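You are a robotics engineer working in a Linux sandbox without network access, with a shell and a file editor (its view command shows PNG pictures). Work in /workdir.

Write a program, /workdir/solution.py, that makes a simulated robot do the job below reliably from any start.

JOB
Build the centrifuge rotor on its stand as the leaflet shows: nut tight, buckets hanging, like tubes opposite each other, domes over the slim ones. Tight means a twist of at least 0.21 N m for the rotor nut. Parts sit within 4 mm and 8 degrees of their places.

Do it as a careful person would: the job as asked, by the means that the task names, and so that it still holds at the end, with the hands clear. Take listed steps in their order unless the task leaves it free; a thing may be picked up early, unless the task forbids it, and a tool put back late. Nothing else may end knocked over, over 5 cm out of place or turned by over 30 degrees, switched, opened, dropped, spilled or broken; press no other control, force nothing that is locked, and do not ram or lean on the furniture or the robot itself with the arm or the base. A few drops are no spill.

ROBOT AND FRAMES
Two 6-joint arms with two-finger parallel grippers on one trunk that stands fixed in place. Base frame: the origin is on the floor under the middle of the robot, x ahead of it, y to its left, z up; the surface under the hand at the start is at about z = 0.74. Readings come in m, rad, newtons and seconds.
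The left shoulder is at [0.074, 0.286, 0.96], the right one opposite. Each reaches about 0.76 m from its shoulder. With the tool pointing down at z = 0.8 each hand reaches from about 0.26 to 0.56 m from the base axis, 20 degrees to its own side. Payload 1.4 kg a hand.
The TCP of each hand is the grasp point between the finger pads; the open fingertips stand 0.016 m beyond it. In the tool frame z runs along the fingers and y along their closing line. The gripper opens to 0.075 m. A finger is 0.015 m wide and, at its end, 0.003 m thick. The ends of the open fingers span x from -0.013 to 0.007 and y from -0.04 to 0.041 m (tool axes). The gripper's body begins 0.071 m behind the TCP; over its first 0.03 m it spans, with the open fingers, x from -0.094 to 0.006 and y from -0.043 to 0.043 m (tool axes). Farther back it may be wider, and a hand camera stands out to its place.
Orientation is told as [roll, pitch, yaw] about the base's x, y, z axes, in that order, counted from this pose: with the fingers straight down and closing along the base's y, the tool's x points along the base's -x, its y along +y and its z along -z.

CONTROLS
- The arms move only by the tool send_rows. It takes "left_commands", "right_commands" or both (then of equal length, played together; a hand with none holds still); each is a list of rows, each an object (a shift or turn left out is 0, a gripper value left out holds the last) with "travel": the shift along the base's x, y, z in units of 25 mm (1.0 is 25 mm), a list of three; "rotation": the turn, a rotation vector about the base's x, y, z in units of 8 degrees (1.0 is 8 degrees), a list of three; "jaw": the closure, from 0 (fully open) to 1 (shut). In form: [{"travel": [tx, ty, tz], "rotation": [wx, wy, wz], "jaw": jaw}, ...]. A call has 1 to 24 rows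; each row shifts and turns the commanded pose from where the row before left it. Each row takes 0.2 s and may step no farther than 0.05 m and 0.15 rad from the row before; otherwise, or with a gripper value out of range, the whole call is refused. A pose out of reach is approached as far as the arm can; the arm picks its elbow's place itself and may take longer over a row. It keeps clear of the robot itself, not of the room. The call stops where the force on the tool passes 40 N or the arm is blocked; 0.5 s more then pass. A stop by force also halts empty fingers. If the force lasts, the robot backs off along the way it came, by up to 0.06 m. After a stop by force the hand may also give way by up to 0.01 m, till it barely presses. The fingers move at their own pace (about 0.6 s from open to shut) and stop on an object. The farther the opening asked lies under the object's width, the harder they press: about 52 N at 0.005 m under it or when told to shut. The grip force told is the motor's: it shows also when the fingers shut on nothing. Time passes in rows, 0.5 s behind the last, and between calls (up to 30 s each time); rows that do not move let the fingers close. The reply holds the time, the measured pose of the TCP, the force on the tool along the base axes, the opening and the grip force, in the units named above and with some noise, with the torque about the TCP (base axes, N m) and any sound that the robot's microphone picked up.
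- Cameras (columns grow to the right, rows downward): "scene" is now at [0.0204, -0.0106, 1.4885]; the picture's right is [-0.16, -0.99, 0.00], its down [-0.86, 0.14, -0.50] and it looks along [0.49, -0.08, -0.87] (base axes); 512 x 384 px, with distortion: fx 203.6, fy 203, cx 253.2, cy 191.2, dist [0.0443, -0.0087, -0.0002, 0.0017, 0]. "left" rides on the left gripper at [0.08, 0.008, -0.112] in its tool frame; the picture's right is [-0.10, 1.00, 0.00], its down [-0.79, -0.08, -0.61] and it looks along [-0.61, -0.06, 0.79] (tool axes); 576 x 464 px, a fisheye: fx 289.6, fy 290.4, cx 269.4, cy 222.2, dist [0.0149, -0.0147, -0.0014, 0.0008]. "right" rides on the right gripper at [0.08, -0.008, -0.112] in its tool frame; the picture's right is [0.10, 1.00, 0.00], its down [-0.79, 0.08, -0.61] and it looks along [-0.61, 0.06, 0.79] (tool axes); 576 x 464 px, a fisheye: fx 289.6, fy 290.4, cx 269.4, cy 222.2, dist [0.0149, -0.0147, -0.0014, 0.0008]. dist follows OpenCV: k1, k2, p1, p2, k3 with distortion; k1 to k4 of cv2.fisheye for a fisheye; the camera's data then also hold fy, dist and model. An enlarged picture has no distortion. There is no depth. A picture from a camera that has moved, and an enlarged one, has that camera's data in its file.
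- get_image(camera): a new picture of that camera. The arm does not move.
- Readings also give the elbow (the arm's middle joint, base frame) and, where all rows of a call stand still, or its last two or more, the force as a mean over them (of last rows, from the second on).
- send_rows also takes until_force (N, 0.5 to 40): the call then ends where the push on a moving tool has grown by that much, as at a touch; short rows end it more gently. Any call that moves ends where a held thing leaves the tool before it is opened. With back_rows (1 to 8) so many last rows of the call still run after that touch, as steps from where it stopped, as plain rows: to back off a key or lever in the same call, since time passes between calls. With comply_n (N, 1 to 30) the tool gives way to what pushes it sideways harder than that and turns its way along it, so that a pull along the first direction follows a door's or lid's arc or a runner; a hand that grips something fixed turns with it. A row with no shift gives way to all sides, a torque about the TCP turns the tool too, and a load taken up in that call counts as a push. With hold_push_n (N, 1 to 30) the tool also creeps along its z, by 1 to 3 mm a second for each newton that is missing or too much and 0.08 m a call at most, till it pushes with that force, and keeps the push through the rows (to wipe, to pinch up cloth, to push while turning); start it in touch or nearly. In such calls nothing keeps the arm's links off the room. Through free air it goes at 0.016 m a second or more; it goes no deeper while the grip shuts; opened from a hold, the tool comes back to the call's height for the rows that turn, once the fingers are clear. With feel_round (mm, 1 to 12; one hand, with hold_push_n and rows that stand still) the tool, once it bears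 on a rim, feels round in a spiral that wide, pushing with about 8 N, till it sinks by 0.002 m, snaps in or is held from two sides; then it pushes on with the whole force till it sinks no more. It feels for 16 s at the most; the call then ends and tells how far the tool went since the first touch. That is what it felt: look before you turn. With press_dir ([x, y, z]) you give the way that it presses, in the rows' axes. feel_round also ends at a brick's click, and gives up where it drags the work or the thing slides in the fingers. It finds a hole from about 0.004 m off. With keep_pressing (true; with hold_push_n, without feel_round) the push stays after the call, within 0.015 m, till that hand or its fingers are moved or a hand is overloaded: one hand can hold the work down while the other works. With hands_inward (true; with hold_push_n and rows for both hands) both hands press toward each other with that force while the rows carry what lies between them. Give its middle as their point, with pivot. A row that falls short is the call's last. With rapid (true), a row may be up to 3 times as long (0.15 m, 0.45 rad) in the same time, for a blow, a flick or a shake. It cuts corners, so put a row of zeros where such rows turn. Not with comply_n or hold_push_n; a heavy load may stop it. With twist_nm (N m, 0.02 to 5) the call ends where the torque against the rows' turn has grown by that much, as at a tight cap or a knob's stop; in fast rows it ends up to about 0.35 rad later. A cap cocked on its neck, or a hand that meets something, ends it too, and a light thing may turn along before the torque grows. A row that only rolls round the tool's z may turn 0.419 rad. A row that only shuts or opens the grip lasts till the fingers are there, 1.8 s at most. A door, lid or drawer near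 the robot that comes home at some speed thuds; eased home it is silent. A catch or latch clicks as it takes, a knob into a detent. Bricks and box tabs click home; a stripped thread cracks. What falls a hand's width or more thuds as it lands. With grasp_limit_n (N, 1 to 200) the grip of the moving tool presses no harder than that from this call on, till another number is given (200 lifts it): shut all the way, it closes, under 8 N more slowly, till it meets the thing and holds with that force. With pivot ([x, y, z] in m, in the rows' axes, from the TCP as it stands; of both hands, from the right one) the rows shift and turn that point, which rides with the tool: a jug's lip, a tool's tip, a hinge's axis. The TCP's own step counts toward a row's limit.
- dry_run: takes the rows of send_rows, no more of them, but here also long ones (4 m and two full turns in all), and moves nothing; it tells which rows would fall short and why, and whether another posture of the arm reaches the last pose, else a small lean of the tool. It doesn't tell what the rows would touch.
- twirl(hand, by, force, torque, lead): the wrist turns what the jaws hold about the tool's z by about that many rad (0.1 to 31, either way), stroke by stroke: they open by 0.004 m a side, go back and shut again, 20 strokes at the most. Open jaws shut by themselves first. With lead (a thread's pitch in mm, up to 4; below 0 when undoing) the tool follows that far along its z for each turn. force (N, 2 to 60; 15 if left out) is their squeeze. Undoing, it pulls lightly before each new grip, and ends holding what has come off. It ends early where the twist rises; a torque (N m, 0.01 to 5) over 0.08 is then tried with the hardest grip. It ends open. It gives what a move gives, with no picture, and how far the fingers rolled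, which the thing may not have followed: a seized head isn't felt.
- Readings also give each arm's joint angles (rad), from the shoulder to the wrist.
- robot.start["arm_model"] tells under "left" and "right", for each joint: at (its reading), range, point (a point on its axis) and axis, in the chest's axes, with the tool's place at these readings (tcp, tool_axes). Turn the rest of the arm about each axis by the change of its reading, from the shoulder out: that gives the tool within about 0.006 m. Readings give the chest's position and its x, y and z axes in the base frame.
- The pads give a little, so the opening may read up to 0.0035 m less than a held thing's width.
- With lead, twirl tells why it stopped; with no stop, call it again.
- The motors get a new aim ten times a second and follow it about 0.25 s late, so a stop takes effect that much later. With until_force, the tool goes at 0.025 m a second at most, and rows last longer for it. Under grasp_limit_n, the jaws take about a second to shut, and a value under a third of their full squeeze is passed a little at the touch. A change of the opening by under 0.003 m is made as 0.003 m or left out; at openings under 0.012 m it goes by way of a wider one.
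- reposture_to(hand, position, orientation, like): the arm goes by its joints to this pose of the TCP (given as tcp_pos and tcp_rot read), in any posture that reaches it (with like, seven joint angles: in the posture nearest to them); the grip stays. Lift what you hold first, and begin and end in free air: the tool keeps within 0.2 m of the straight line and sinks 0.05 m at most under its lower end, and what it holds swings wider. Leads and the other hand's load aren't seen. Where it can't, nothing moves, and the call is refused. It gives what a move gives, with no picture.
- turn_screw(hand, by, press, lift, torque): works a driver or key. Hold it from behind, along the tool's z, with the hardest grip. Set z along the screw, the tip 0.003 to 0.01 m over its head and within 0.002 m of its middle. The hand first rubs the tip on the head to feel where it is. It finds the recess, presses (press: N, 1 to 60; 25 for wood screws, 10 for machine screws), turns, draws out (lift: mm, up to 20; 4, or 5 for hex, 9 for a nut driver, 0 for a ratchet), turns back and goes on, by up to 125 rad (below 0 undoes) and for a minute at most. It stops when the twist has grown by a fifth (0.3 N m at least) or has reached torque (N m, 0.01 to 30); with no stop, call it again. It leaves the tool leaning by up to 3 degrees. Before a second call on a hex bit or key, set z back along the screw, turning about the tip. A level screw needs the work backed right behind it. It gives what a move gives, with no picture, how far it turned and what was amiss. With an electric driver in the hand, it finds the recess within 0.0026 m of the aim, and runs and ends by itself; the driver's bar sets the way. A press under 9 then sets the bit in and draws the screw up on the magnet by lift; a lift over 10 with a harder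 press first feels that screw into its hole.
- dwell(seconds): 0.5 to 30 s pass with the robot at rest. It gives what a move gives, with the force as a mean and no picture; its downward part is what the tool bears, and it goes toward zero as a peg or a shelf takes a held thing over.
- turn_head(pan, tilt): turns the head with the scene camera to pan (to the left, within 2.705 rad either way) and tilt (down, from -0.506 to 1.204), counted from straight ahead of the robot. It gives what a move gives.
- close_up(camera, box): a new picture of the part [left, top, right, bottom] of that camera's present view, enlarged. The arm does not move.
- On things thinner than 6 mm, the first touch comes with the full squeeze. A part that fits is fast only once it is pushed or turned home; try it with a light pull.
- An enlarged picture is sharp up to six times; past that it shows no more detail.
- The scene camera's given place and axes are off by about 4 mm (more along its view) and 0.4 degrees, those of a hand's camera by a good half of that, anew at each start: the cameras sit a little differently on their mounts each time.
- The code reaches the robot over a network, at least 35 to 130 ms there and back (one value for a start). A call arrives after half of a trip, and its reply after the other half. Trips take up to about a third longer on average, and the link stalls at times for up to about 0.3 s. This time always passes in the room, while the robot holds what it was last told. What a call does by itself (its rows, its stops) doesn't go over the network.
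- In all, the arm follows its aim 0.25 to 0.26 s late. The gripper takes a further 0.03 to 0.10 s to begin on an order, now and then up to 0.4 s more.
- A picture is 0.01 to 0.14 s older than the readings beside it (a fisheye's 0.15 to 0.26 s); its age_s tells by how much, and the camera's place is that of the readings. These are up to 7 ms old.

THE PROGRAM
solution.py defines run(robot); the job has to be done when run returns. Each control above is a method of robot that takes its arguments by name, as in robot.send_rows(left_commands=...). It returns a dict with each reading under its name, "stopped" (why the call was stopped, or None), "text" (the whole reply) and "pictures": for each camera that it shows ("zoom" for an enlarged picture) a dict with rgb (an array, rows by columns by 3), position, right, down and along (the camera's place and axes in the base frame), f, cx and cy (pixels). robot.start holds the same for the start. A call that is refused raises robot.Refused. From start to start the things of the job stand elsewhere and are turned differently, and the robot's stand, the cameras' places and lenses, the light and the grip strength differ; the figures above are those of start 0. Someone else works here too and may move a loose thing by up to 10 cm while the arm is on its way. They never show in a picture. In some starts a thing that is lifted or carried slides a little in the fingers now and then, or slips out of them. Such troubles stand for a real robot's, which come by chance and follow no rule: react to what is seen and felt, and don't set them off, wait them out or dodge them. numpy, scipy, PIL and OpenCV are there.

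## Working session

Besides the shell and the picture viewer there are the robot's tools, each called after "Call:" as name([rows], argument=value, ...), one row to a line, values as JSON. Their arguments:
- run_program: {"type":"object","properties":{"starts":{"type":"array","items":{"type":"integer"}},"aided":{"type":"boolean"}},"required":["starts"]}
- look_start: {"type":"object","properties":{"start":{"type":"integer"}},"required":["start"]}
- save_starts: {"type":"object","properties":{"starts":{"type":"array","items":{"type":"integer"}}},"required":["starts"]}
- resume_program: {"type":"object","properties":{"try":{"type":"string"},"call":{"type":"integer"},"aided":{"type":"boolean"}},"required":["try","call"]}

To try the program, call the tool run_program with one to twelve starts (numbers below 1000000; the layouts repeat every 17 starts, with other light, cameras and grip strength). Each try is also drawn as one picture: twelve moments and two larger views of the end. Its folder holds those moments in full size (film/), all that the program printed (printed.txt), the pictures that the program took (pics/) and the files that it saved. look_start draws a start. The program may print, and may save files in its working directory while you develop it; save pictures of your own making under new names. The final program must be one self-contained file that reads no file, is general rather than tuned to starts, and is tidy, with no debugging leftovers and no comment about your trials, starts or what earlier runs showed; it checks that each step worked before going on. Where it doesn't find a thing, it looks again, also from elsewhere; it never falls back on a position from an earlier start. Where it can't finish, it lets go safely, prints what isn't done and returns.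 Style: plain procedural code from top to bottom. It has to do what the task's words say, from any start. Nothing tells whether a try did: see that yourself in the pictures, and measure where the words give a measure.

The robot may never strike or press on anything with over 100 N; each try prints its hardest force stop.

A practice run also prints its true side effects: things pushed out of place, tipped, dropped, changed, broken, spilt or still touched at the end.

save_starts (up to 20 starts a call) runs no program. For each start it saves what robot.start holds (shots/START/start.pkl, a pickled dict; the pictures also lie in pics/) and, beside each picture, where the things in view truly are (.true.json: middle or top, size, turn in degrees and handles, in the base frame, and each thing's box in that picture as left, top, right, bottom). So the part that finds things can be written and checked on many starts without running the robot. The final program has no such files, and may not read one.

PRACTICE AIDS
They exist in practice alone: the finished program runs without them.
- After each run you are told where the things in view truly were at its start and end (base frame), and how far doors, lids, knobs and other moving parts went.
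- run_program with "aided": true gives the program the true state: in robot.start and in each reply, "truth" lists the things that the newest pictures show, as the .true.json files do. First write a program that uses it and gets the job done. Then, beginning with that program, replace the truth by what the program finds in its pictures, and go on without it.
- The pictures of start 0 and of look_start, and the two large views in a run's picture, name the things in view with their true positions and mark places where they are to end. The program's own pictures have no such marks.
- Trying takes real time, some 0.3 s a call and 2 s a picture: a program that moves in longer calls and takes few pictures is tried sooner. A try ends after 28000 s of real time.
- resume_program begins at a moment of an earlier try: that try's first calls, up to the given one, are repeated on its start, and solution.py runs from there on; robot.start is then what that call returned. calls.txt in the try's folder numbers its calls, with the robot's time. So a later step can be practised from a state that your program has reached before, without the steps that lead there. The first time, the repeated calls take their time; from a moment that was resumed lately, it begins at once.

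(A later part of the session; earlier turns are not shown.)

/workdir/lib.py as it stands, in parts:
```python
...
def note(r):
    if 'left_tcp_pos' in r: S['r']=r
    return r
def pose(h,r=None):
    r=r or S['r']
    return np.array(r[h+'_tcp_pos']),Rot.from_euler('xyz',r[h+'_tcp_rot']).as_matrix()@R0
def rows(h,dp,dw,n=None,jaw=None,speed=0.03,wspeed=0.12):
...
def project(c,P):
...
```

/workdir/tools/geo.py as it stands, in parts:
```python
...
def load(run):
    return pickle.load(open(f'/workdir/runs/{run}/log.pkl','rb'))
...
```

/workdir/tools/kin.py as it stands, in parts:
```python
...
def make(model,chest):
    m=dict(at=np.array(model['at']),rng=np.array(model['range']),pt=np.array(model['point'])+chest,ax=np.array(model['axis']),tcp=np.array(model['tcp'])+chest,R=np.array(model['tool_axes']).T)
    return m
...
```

View /workdir/view/a.png

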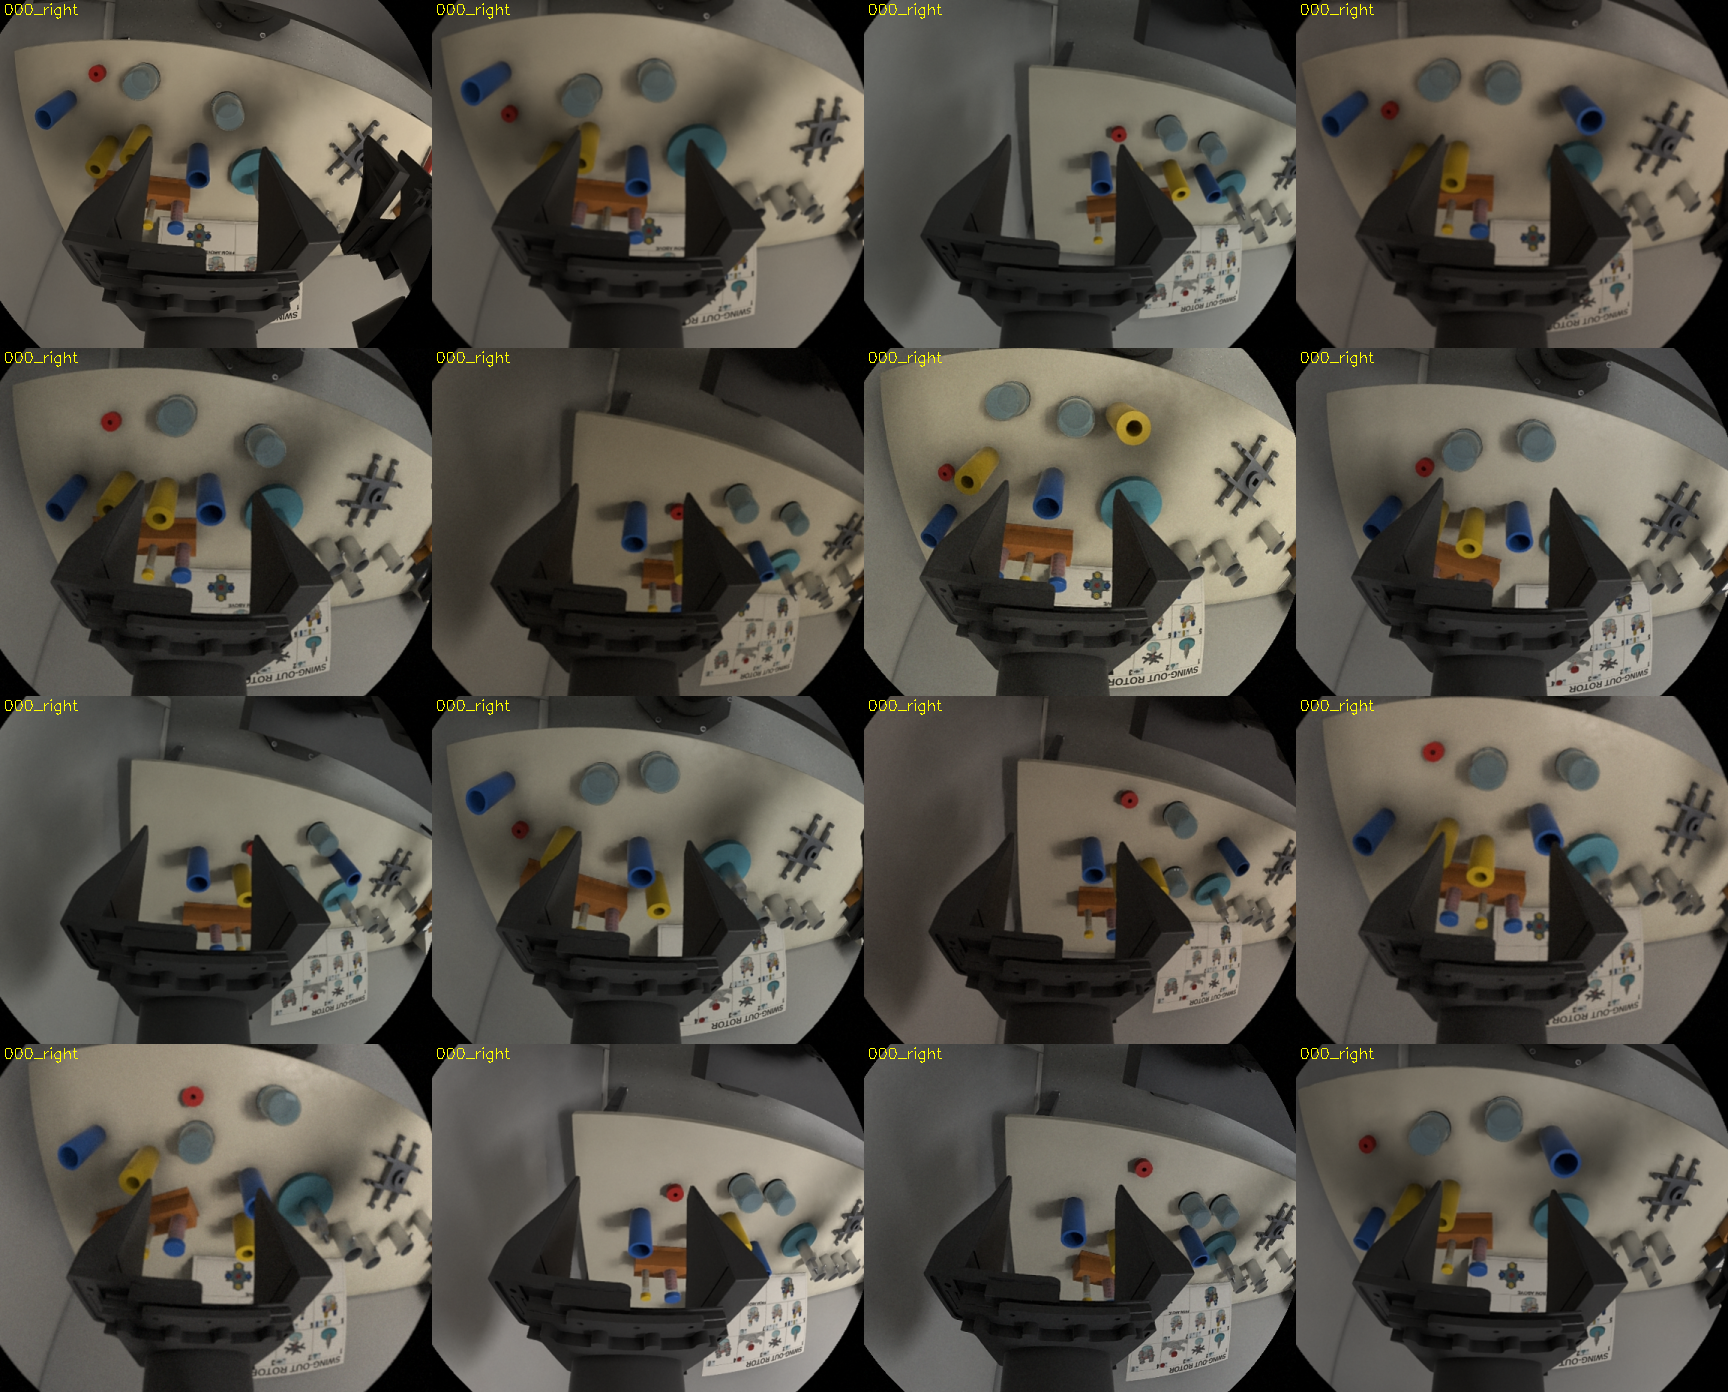

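```bash
mkdir -p /workdir/src && cd /workdir && cat > src/a_base.py <<'E'
"""Builds the swing-out rotor on its stand, guided by the two hand cameras."""
import time

import cv2
import numpy as np
from scipy.spatial.transform import Rotation

MM = 0.001
DEG = np.pi / 180
TABLE = 0.74
UP = np.array([0.0, 0.0, 1.0])
FINGERS_DOWN = np.diag([-1.0, 1.0, -1.0])
SIGN = {'left': 1, 'right': -1}

# The robot, its last readings, the things it knows of and their joint covariance.
world = {}


# ---------------------------------------------------------------- poses

def rotation(vector):
    return Rotation.from_rotvec(vector).as_matrix()


def frame(position, axes=np.eye(3)):
    """A 4 x 4 pose, or a stack of them."""
    position, axes = np.asarray(position, float), np.asarray(axes)
    pose = np.zeros(np.broadcast_shapes(position.shape[:-1], axes.shape[:-2]) + (4, 4))
    pose[..., :3, :3], pose[..., :3, 3], pose[..., 3, 3] = axes, position, 1
    return pose


def turned(angle):
    return rotation(np.multiply.outer(angle, UP))


def tool_axes(tilt, heading):
    """Fingers leaning from straight down toward the heading, closing on a level line."""
    return turned(heading) @ rotation(np.multiply.outer(tilt, [0, -1, 0])) @ FINGERS_DOWN


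def nudged(pose, twist):
    """The pose shifted by twist[:3] and turned about its own origin by twist[3:]."""
    return frame(pose[:3, 3] + twist[:3], rotation(twist[3:]) @ pose[:3, :3])


def twist_between(start, goal):
    turn = Rotation.from_matrix(goal[:3, :3] @ start[:3, :3].T).as_rotvec()
    return np.r_[goal[:3, 3] - start[:3, 3], turn]


def raised(pose, height):
    return frame(pose[..., :3, 3] + height * UP, pose[..., :3, :3])


def placed(pose, points):
    return points @ np.swapaxes(pose[..., :3, :3], -1, -2) + pose[..., None, :3, 3]


def yaw_of(pose):
    return np.arctan2(pose[1, 0] - pose[0, 1], pose[0, 0] + pose[1, 1])


def unit(vectors):
    return vectors / np.maximum(np.linalg.norm(vectors, axis=-1, keepdims=True), 1e-12)


def wrapped(angle, period=2 * np.pi):
    return (angle + period / 2) % period - period / 2


# ---------------------------------------------------------------- the arms

def posture(side, pose):
    """Points and axes of the six joints at a tool pose, and the room left to their limits (rad)."""
    upper, fore = 0.264, 0.2523
    base = np.array([0.06, 0.3 * SIGN[side], 0.96])
    along = pose[..., :3, 2]
    wrist = pose[..., :3, 3] - 0.044 * pose[..., :3, 0] - 0.1663 * along
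    out = unit((wrist - base) * [1, 1, 0])
    across = np.cross(UP, out)
    sideways = (along * across).sum(-1)
    drop = unit(along - sideways[..., None] * across)
    shoulder, knuckle = base + 0.02 * out, wrist - 0.074 * drop
    far, high = ((knuckle - shoulder) * out).sum(-1), (knuckle - shoulder)[..., 2]
    span = np.hypot(far, high)
    bend = np.arccos(np.clip((span ** 2 - upper ** 2 - fore ** 2) / (2 * upper * fore), -1, 1))
    lean = np.arctan2(far, high) - np.arctan2(fore * np.sin(bend), upper + fore * np.cos(bend))
    elbow = shoulder + upper * (np.sin(lean)[..., None] * out + np.cos(lean)[..., None] * UP)
    pitch = np.arctan2((drop * out).sum(-1), drop[..., 2]) % (2 * np.pi) - lean - bend - 0.2402
    swing = np.cross(across, drop)
    roll = np.arccos(np.clip((swing * pose[..., :3, 0]).sum(-1), -1, 1))
    room = np.min([8 * (0.51 - span), 2.81 - bend, 1.53 + lean, 1.53 - abs(pitch),
                   1.5 - np.arcsin(np.minimum(abs(sideways), 1)), 2.05 - roll], axis=0)
    return [base, shoulder, elbow, knuckle, wrist, wrist], [UP, across, across, across, swing, along], room


# Spread of what parts the true tool from its readings: joint offsets, shift of the base,
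# sag under gravity and a rest that belongs to the present posture alone.
ARM_SPREAD = np.r_[np.array([1.5, 1.5, 2, 3, 3, 3]) * DEG, [4 * MM] * 3, [0.04] * 3, [2.5 * MM] * 3, [0.35 * DEG] * 3]
ARM_SIZE = len(ARM_SPREAD)
ARM_SLOT = {'left': slice(0, ARM_SIZE), 'right': slice(ARM_SIZE, 2 * ARM_SIZE)}


def error_basis(side, reading):
    """How each of an arm's error terms moves the tool at this reading (6 x ARM_SIZE)."""
    points, axes, _ = posture(side, reading)
    joints = np.array([np.r_[np.cross(axis, reading[:3, 3] - point), axis] for point, axis in zip(points, axes)]).T
    levers = -joints[2, 1:4]
    return np.hstack([joints, np.eye(6)[:, :3], joints[:, 1:4] * levers, np.eye(6)])


def true_pose(side, reading):
    return nudged(reading, error_basis(side, reading) @ world['errors'][ARM_SLOT[side]])


def reading_for(side, pose):
    """The reading at which the tool truly has this pose."""
    reading = pose
    for _ in range(4):
        reading = nudged(reading, twist_between(true_pose(side, reading), pose))
    return reading


def reading_now(side):
    reply = world['reply']
    axes = Rotation.from_euler('xyz', reply[side + '_tcp_rot']).as_matrix() @ FINGERS_DOWN
    return frame(reply[side + '_tcp_pos'], axes)


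def tool_now(side):
    return true_pose(side, reading_now(side))


def opening(side):
    return world['reply'][side + '_grip_width']


E
cat > src/b_shapes.py <<'E'
# ---------------------------------------------------------------- shapes of the parts (mm, from the foot's middle)

def line(start, end, gap=3.5):
    """Points on a straight edge, each followed by its direction."""
    start, end = np.array(start, float), np.array(end, float)
    count = max(2, round(np.linalg.norm(end - start) / gap))
    share = 0.06 + 0.88 * (np.arange(count) + 0.5) / count
    return np.c_[(start + share[:, None] * (end - start)) * MM, np.tile(unit(end - start), (count, 1))]


def ring(radius, height, gap=3.5):
    angle = np.linspace(0, 2 * np.pi, max(12, round(2 * np.pi * radius / gap)), endpoint=False)
    x, y = np.cos(angle), np.sin(angle)
    return np.c_[radius * MM * x, radius * MM * y, height * MM + 0 * x, -y, x, 0 * x]


def copies(edges, matrices):
    edges = np.vstack(edges)
    return np.vstack([np.c_[edges[:, :3] @ matrix.T, edges[:, 3:] @ matrix.T] for matrix in matrices])


def shape(edges, walls, boxes=(), **more):
    """walls: upright cylinders (radius, foot, top); boxes: pairs of opposite corners."""
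    boxes = np.sort(np.reshape(boxes, (-1, 2, 3)), axis=1) * MM
    return dict(edges=np.vstack(edges), walls=np.reshape(walls, (-1, 3)) * MM, boxes=boxes, **more)


QUARTERS = [turned(k * np.pi / 2) for k in range(4)]
EIGHTHS = QUARTERS + [quarter @ np.diag([1, -1, 1]) for quarter in QUARTERS]


def stand_shape():
    square = copies([line([8, 8, 85], [8, 8, 110], 2), line([8, -8, 110], [8, 8, 110], 2),
                     line([8, -8, 85], [8, 8, 85], 2), line([6, -6, 113], [6, 6, 113], 2)], QUARTERS)
    return shape([ring(60, 0.3, 6), ring(60, 20, 6), ring(18, 20), ring(18, 85), square],
                 [(60, 0, 20), (18, 20, 85), (4, 113, 128.5)], [[-8, -8, 85], [8, 8, 110], [-6, -6, 110], [6, 6, 113]],
                 radius=60 * MM, height=129 * MM, period=np.pi / 2)


def yoke_shape():
    arm = []
    for y in (28.2, 36.7):
        arm += [line([36.7, y, 18], [65.5, y, 18], 6), line([36.7, y, 0], [92, y, 0], 6),
                line([69.5, y, 8], [80.5, y, 8], 5), line([69.5, y, 8], [69.5, y, 14]), line([80.5, y, 8], [80.5, y, 14]),
                line([84.5, y, 18], [92, y, 18]), line([92, y, 0], [92, y, 18], 6)]
    arm += [line([x, 28.2, z], [x, 36.7, z]) for x, z in ((92, 18), (92, 0), (84.5, 18), (65.5, 18))]
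    arm += [line([36.7, 0, z], [36.7, 28.2, z], 6) for z in (0, 18)] + [line([8.3, 0, 30], [8.3, 8.3, 30])]
    blocks = np.array([[36.7, 28.2, 0], [66, 36.7, 18], [66, 28.2, 0], [69.5, 36.7, 14], [69.5, 28.2, 0], [80.5, 36.7, 8],
                       [80.5, 28.2, 0], [84, 36.7, 14], [84, 28.2, 0], [92, 36.7, 18]])
    boxes = np.vstack([[[-36.7, -36.7, 0], [36.7, 36.7, 18]]] + [blocks @ matrix.T for matrix in EIGHTHS])
    return shape([copies(arm, EIGHTHS), ring(21, 30)], [(21, 18, 30)], boxes,
                 radius=99 * MM, height=30 * MM, period=np.pi / 2)


def bucket_shape():
    pins = copies([ring(4, 38.5, 2), ring(8, 27, 3)], [rotation([turn, 0, 0]) for turn in (-np.pi / 2, np.pi / 2)])
    pins[:, 2] += 68 * MM
    return shape([ring(25, 88), ring(23, 88), ring(24.5, 0.3), pins], [(25, 1, 88)], [[-3, -38, 65], [3, 38, 71]],
                 radius=25 * MM, height=88 * MM, period=np.pi)


def adapter_shape(bore):
    return shape([ring(21.4, 95), ring(bore, 95), ring(20.3, 0.5)], [(21.4, 3, 95)],
                 radius=21.4 * MM, height=95 * MM, period=0)


def tube_shape(cap, body):
    return shape([ring(cap, 118, 2.5), ring(cap, 107, 2.5)], [(cap, 107, 118), (body, 20, 107)],
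                 radius=cap * MM, height=118 * MM, period=0)


SHAPES = {
    'stand': stand_shape(),
    'yoke': yoke_shape(),
    'nut': shape([ring(15.5, 18.5, 2), ring(15.5, 4.5, 2), ring(4.2, 18.5, 2)], [(15.5, 4.5, 18.5)],
                 radius=15.5 * MM, height=18.5 * MM, period=0),
    'bucket': bucket_shape(),
    'yellow adapter': adapter_shape(10.4),
    'blue adapter': adapter_shape(16.5),
    'slim tube': tube_shape(10.8, 8),
    'wide tube': tube_shape(17.3, 14),
    'dome': shape([ring(28.5, 0.3), ring(28.5, 8), ring(25.5, 55.5), ring(22, 60)], [(28.5, 0, 8), (25.5, 8, 56)],
                  radius=28.5 * MM, height=60 * MM, period=0),
}


E
cat > tools/build.py <<'E'
import glob
open('/workdir/main.py','w').write(''.join(open(f).read() for f in sorted(glob.glob('/workdir/src/*.py'))).rstrip()+'\n')
E
python tools/build.py && python - <<'E'
import main as M, pickle, numpy as np
np.set_printoptions(precision=4,suppress=True,linewidth=170)
moves,st=pickle.load(open('runs/008_start2/moves.pkl','rb'))
import sys; sys.path.insert(0,'tools'); import kin
for h,p,R,(p1,R1),q,stop in moves[::4]:
    T=M.frame(p1,R1); pts,ax,room=M.posture(h,T)
    m=kin.make(st['arm_model'][h],np.array(st['chest position'])); _,_,P,A=kin.fk(m,q,True)
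    q=np.array(q); lim=np.minimum(q-m['rng'][:,0],m['rng'][:,1]-q)
    print(h,(pts[2]-P[3])*1000,(pts[3]-P[4])*1000,round(float(room),3),lim[[1,3,4,5,6]], round(float(ax[4]@A[5]),3))
E
```

```text
left [-0.3387 -0.041  -0.2204] [-0.2312 -0.0605 -0.307 ] 0.14 [1.5119 1.3633 0.1449 1.4801 1.4745] -1.0
left [ 0.4277 -0.1062 -0.2585] [ 0.4269 -0.2318 -0.2759] 0.333 [1.6319 1.5023 0.3399 1.5047 1.9735] -1.0
left [-0.2527  0.1686 -0.1138] [-0.2328 -0.0515 -0.0822] 0.614 [1.6825 1.3961 0.6179 1.2911 1.5605] -1.0
left [-0.0208 -0.0842 -0.2373] [-0.0741 -0.5749 -0.0543] 0.488 [1.4955 1.2391 0.7889 1.3681 1.7955] -1.0
left [ 0.0148  0.1829 -0.2051] [ 0.1311 -0.0743  0.3912] 1.1 [1.7139 1.1013 1.2759 1.4187 1.9355] -1.0
left [-0.0724  0.0017 -0.2353] [-0.3747 -0.2881 -0.4625] 0.708 [1.5705 1.4361 0.8219 1.3247 1.6735] -1.0
right [ 0.1126  0.104  -0.22  ] [ 0.139   0.356  -0.3889] 0.194 [1.4169 1.3723 0.1989 1.5197 1.9795] 1.0
right [-0.1615  0.104  -0.2369] [-0.0991  0.1257 -0.0063] 0.945 [1.5309 0.9913 0.9499 1.3127 1.6755] 1.0
right [ 0.7605  0.4129 -0.5851] [ 0.8482  0.2747 -0.4554] 0.793 [1.6725 1.5093 1.0159 1.1241 1.6035] 1.0
right [ 0.3396  0.2894 -0.2772] [ 0.1736  0.3926 -0.7037] 0.876 [1.6349 1.0643 1.0559 0.9147 1.3315] 1.0
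right [-0.1064  0.0843 -0.2456] [-0.1073  0.3357 -0.1125] 0.952 [1.4259 0.9563 0.9999 1.0317 1.4665] 1.0
right [ 0.1184  0.1978 -0.2811] [0.2349 0.2118 0.2129] 0.875 [1.7789 1.2893 0.8819 1.4901 1.9605] 1.0
```

```bash
cd /workdir && python - <<'E'
import main as M, pickle, numpy as np, cv2
np.set_printoptions(precision=4,suppress=True,linewidth=170)
out=[]
for h in ('left','right'):
    ims=[];ms=[]
    for s in range(17):
        d=pickle.load(open(f'shots/{s}/start.pkl','rb')); p=d['pictures'][h]
        M.world['reply']=d
        cam=M.frame(p['position'],np.c_[p['right'],p['down'],p['along']])
        ms.append(np.linalg.inv(M.reading_now(h))@cam); ims.append(p['rgb'].astype(float))
    print(h,np.mean(ms,0),np.std(ms,0).max())
    out.append(np.mean(ims,0))
im=np.vstack([o[140:400,60:520] for o in out]); im=(255*(im/im.max())**0.6).astype(np.uint8)
cv2.imwrite('view/a.png',cv2.resize(im[:,:,::-1],None,fx=2.4,fy=2.4,interpolation=cv2.INTER_CUBIC))
E
```

```text
left [[-0.0976 -0.7869 -0.6093  0.0795]
 [ 0.9952 -0.0769 -0.0601  0.0078]
 [ 0.0004 -0.6122  0.7907 -0.1122]
 [ 0.      0.      0.      1.    ]] 0.0009368445939326555
right [[ 0.0976 -0.7869 -0.6093  0.0795]
 [ 0.9952  0.0774  0.0596 -0.0079]
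 [ 0.0003 -0.6122  0.7907 -0.1121]
 [ 0.      0.      0.      1.    ]] 0.0008586015288978763
```

View /workdir/view/a.png

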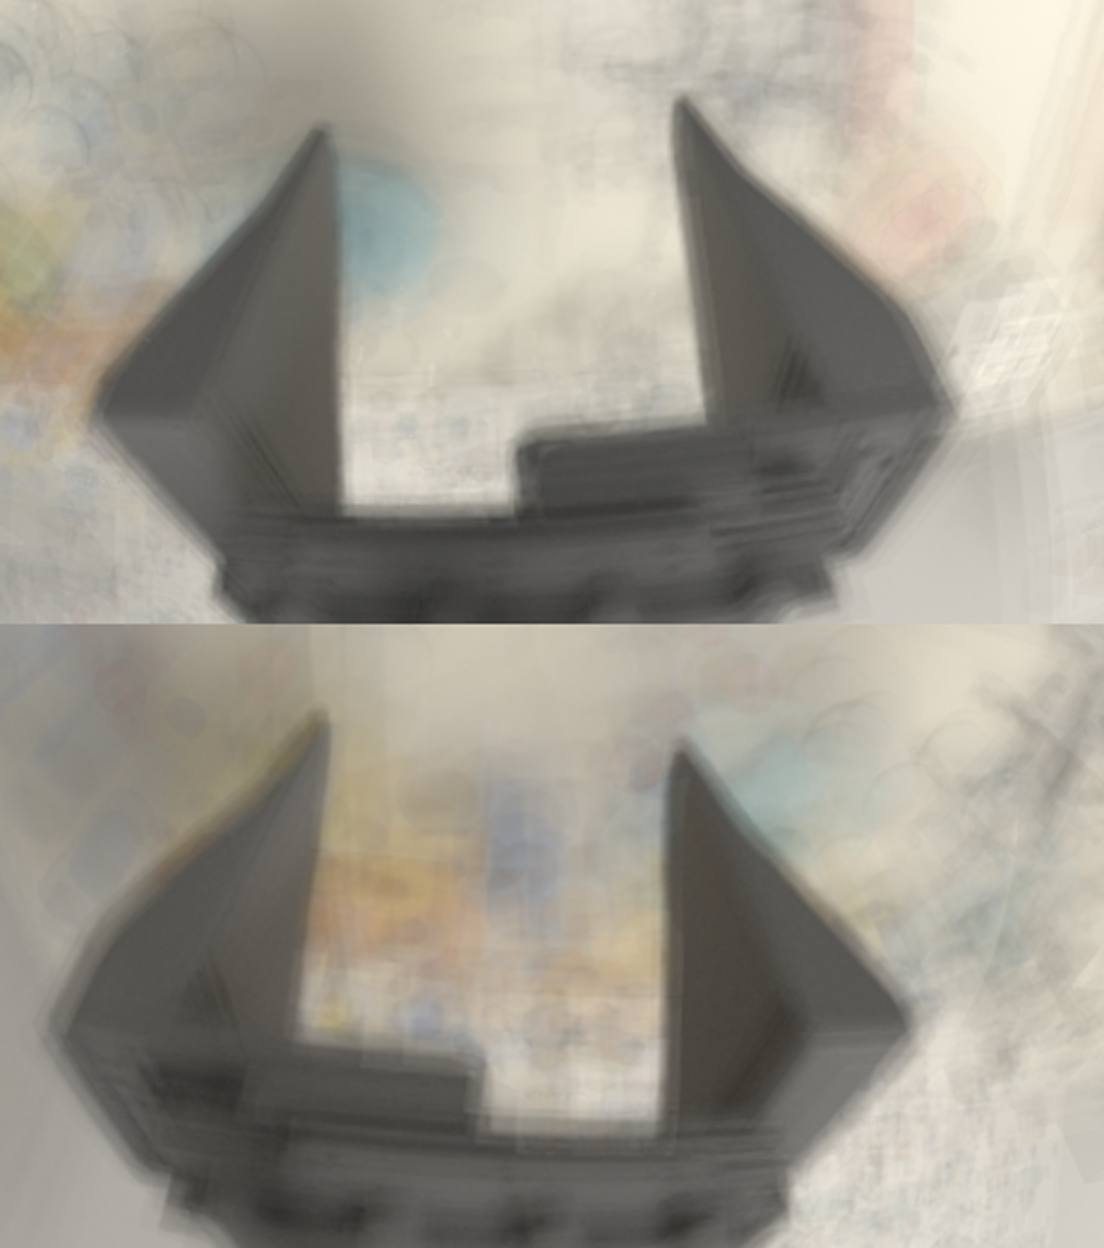

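```bash
cd /workdir && cat > tools/t_finger.py <<'E'
import sys; sys.path.insert(0,'/workdir')
import main as M, pickle, numpy as np, cv2, lib
np.set_printoptions(precision=1,suppress=True,linewidth=200)
zs=np.array([15,12,8,4,0,-5,-10,-15,-20,-25,-30,-35,-40,-45,-50])
for h in ('left','right'):
    ms=[];dk=[]
    for s in range(17):
        d=pickle.load(open(f'shots/{s}/start.pkl','rb')); p=d['pictures'][h]
        M.world['reply']=d
        cam=M.frame(p['position'],np.c_[p['right'],p['down'],p['along']])
        ms.append(np.linalg.inv(M.reading_now(h))@cam); g=p['rgb'].astype(np.float32).mean(2); dk.append(g/np.percentile(g[60:200,150:400],70))
    m=np.mean(ms,0); c=dict(p); c.update(position=m[:3,3],right=m[:3,0],down=m[:3,1],along=m[:3,2])
    G=np.median(dk,0).astype(np.float32)
    def prof(P):
        u=lib.project(c,P).astype(np.float32); return cv2.remap(G,u[None,:,0],u[None,:,1],cv2.INTER_LINEAR)[0]
    for s in (-1,1):
        far=[];outer=[]
        for z in zs:
            xs=np.arange(0.0,-90,-0.1); v=prof(np.c_[xs,0*xs+s*37.5,0*xs+z]*1e-3); v=cv2.GaussianBlur(v[None],(0,0),6)[0]; far.append(xs[np.diff(v).argmax()])
            ys=np.arange(37,75,0.1); v=prof(np.c_[0*ys+6,s*ys,0*ys+z]*1e-3); v=cv2.GaussianBlur(v[None],(0,0),3)[0]; outer.append(ys[np.diff(v).argmax()]-37.5)
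        t=np.arange(10,25,0.05); tip=[]
        for x,y in ((6,38.7),(0,38.2),(-6,38)):
            v=prof(np.c_[0*t+x,0*t+s*y,t]*1e-3); tip.append(t[np.diff(cv2.GaussianBlur(v[None],(0,0),8)[0]).argmax()])
        print(h,s,'\n z  ',zs*1.0,'\n far',np.array(far),'\n out',np.array(outer),'tip',np.array(tip))
E
python tools/t_finger.py; ls runs/006_start0/pics runs/004_start0/pics | grep png | tr '\n' ' '
```

```text
left -1 
 z   [ 15.  12.   8.   4.   0.  -5. -10. -15. -20. -25. -30. -35. -40. -45. -50.] 
 far [-50.   -9.  -43.  -15.6 -38.  -37.  -33.2 -26.1 -32.3 -33.8 -36.7 -40.  -42.7 -46.4 -50.1] 
 out [22.4  4.   4.3  5.3  5.9  6.6  7.4 11.5 11.5 13.1 14.9 17.2 19.4 23.1 23.5] tip [14.4 15.7 17. ]
left 1 
 z   [ 15.  12.   8.   4.   0.  -5. -10. -15. -20. -25. -30. -35. -40. -45. -50.] 
 far [-17.7 -16.1 -18.6 -20.6 -23.  -24.1 -28.9 -29.9 -31.9 -36.2 -42.8 -79.5 -70.2 -69.  -49.3] 
 out [ 3.6  2.4  3.  15.3 12.9 10.3  8.   8.4 10.4 12.9 14.9 19.3 20.4 22.3 24.9] tip [12.8 19.8 18.6]
right -1 
 z   [ 15.  12.   8.   4.   0.  -5. -10. -15. -20. -25. -30. -35. -40. -45. -50.] 
 far [-75.1 -26.4 -19.  -17.3 -27.9 -67.4 -41.6 -40.7 -34.3 -30.6 -32.  -81.5 -74.6 -63.3 -54.5] 
 out [ 4.2  3.9  6.4  6.5  6.1  7.8  8.9 13.1 12.5 17.2 17.4 19.4 21.  22.2 24.1] tip [17.2 18.9 19.8]
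right 1 
 z   [ 15.  12.   8.   4.   0.  -5. -10. -15. -20. -25. -30. -35. -40. -45. -50.] 
 far [-24.2 -76.6 -71.7 -66.9 -29.4 -24.6 -26.6 -32.3 -35.2 -37.2 -41.4 -43.3 -48.4 -48.6 -57.2] 
 out [ 2.4  3.   5.1  5.7  8.9  7.5  8.9 21.7 18.4 15.6 15.2 19.5 19.6 22.2 24.6] tip [15.9 20.4 21.2]
000_left.png 000_right.png 000_scene.png 005_left.png 006_zoom.png 007_zoom.png 008_zoom.png 011_left.png 012_zoom.png 013_zoom.png 014_zoom.png 018_left.png 019_zoom.png 020_zoom.png 021_zoom.png 024_left.png 025_zoom.png 029_left.png 030_zoom.png 033_left.png 034_zoom.png 035_zoom.png 036_scene.png 037_zoom.png 039_right.png 040_zoom.png 000_left.png 000_right.png 000_scene.png 007_right.png 008_zoom.png 009_zoom.png 015_right.png 016_zoom.png 017_zoom.png 023_right.png 024_zoom.png 030_right.png 031_zoom.png 037_right.png 038_zoom.png 044_right.png 045_zoom.png 051_right.png 052_zoom.png 057_right.png 058_zoom.png 064_right.png 065_zoom.png 071_right.png 072_zoom.png 078_right.png 079_zoom.png 080_zoom.png 086_right.png 087_zoom.png 088_zoom.png 
```

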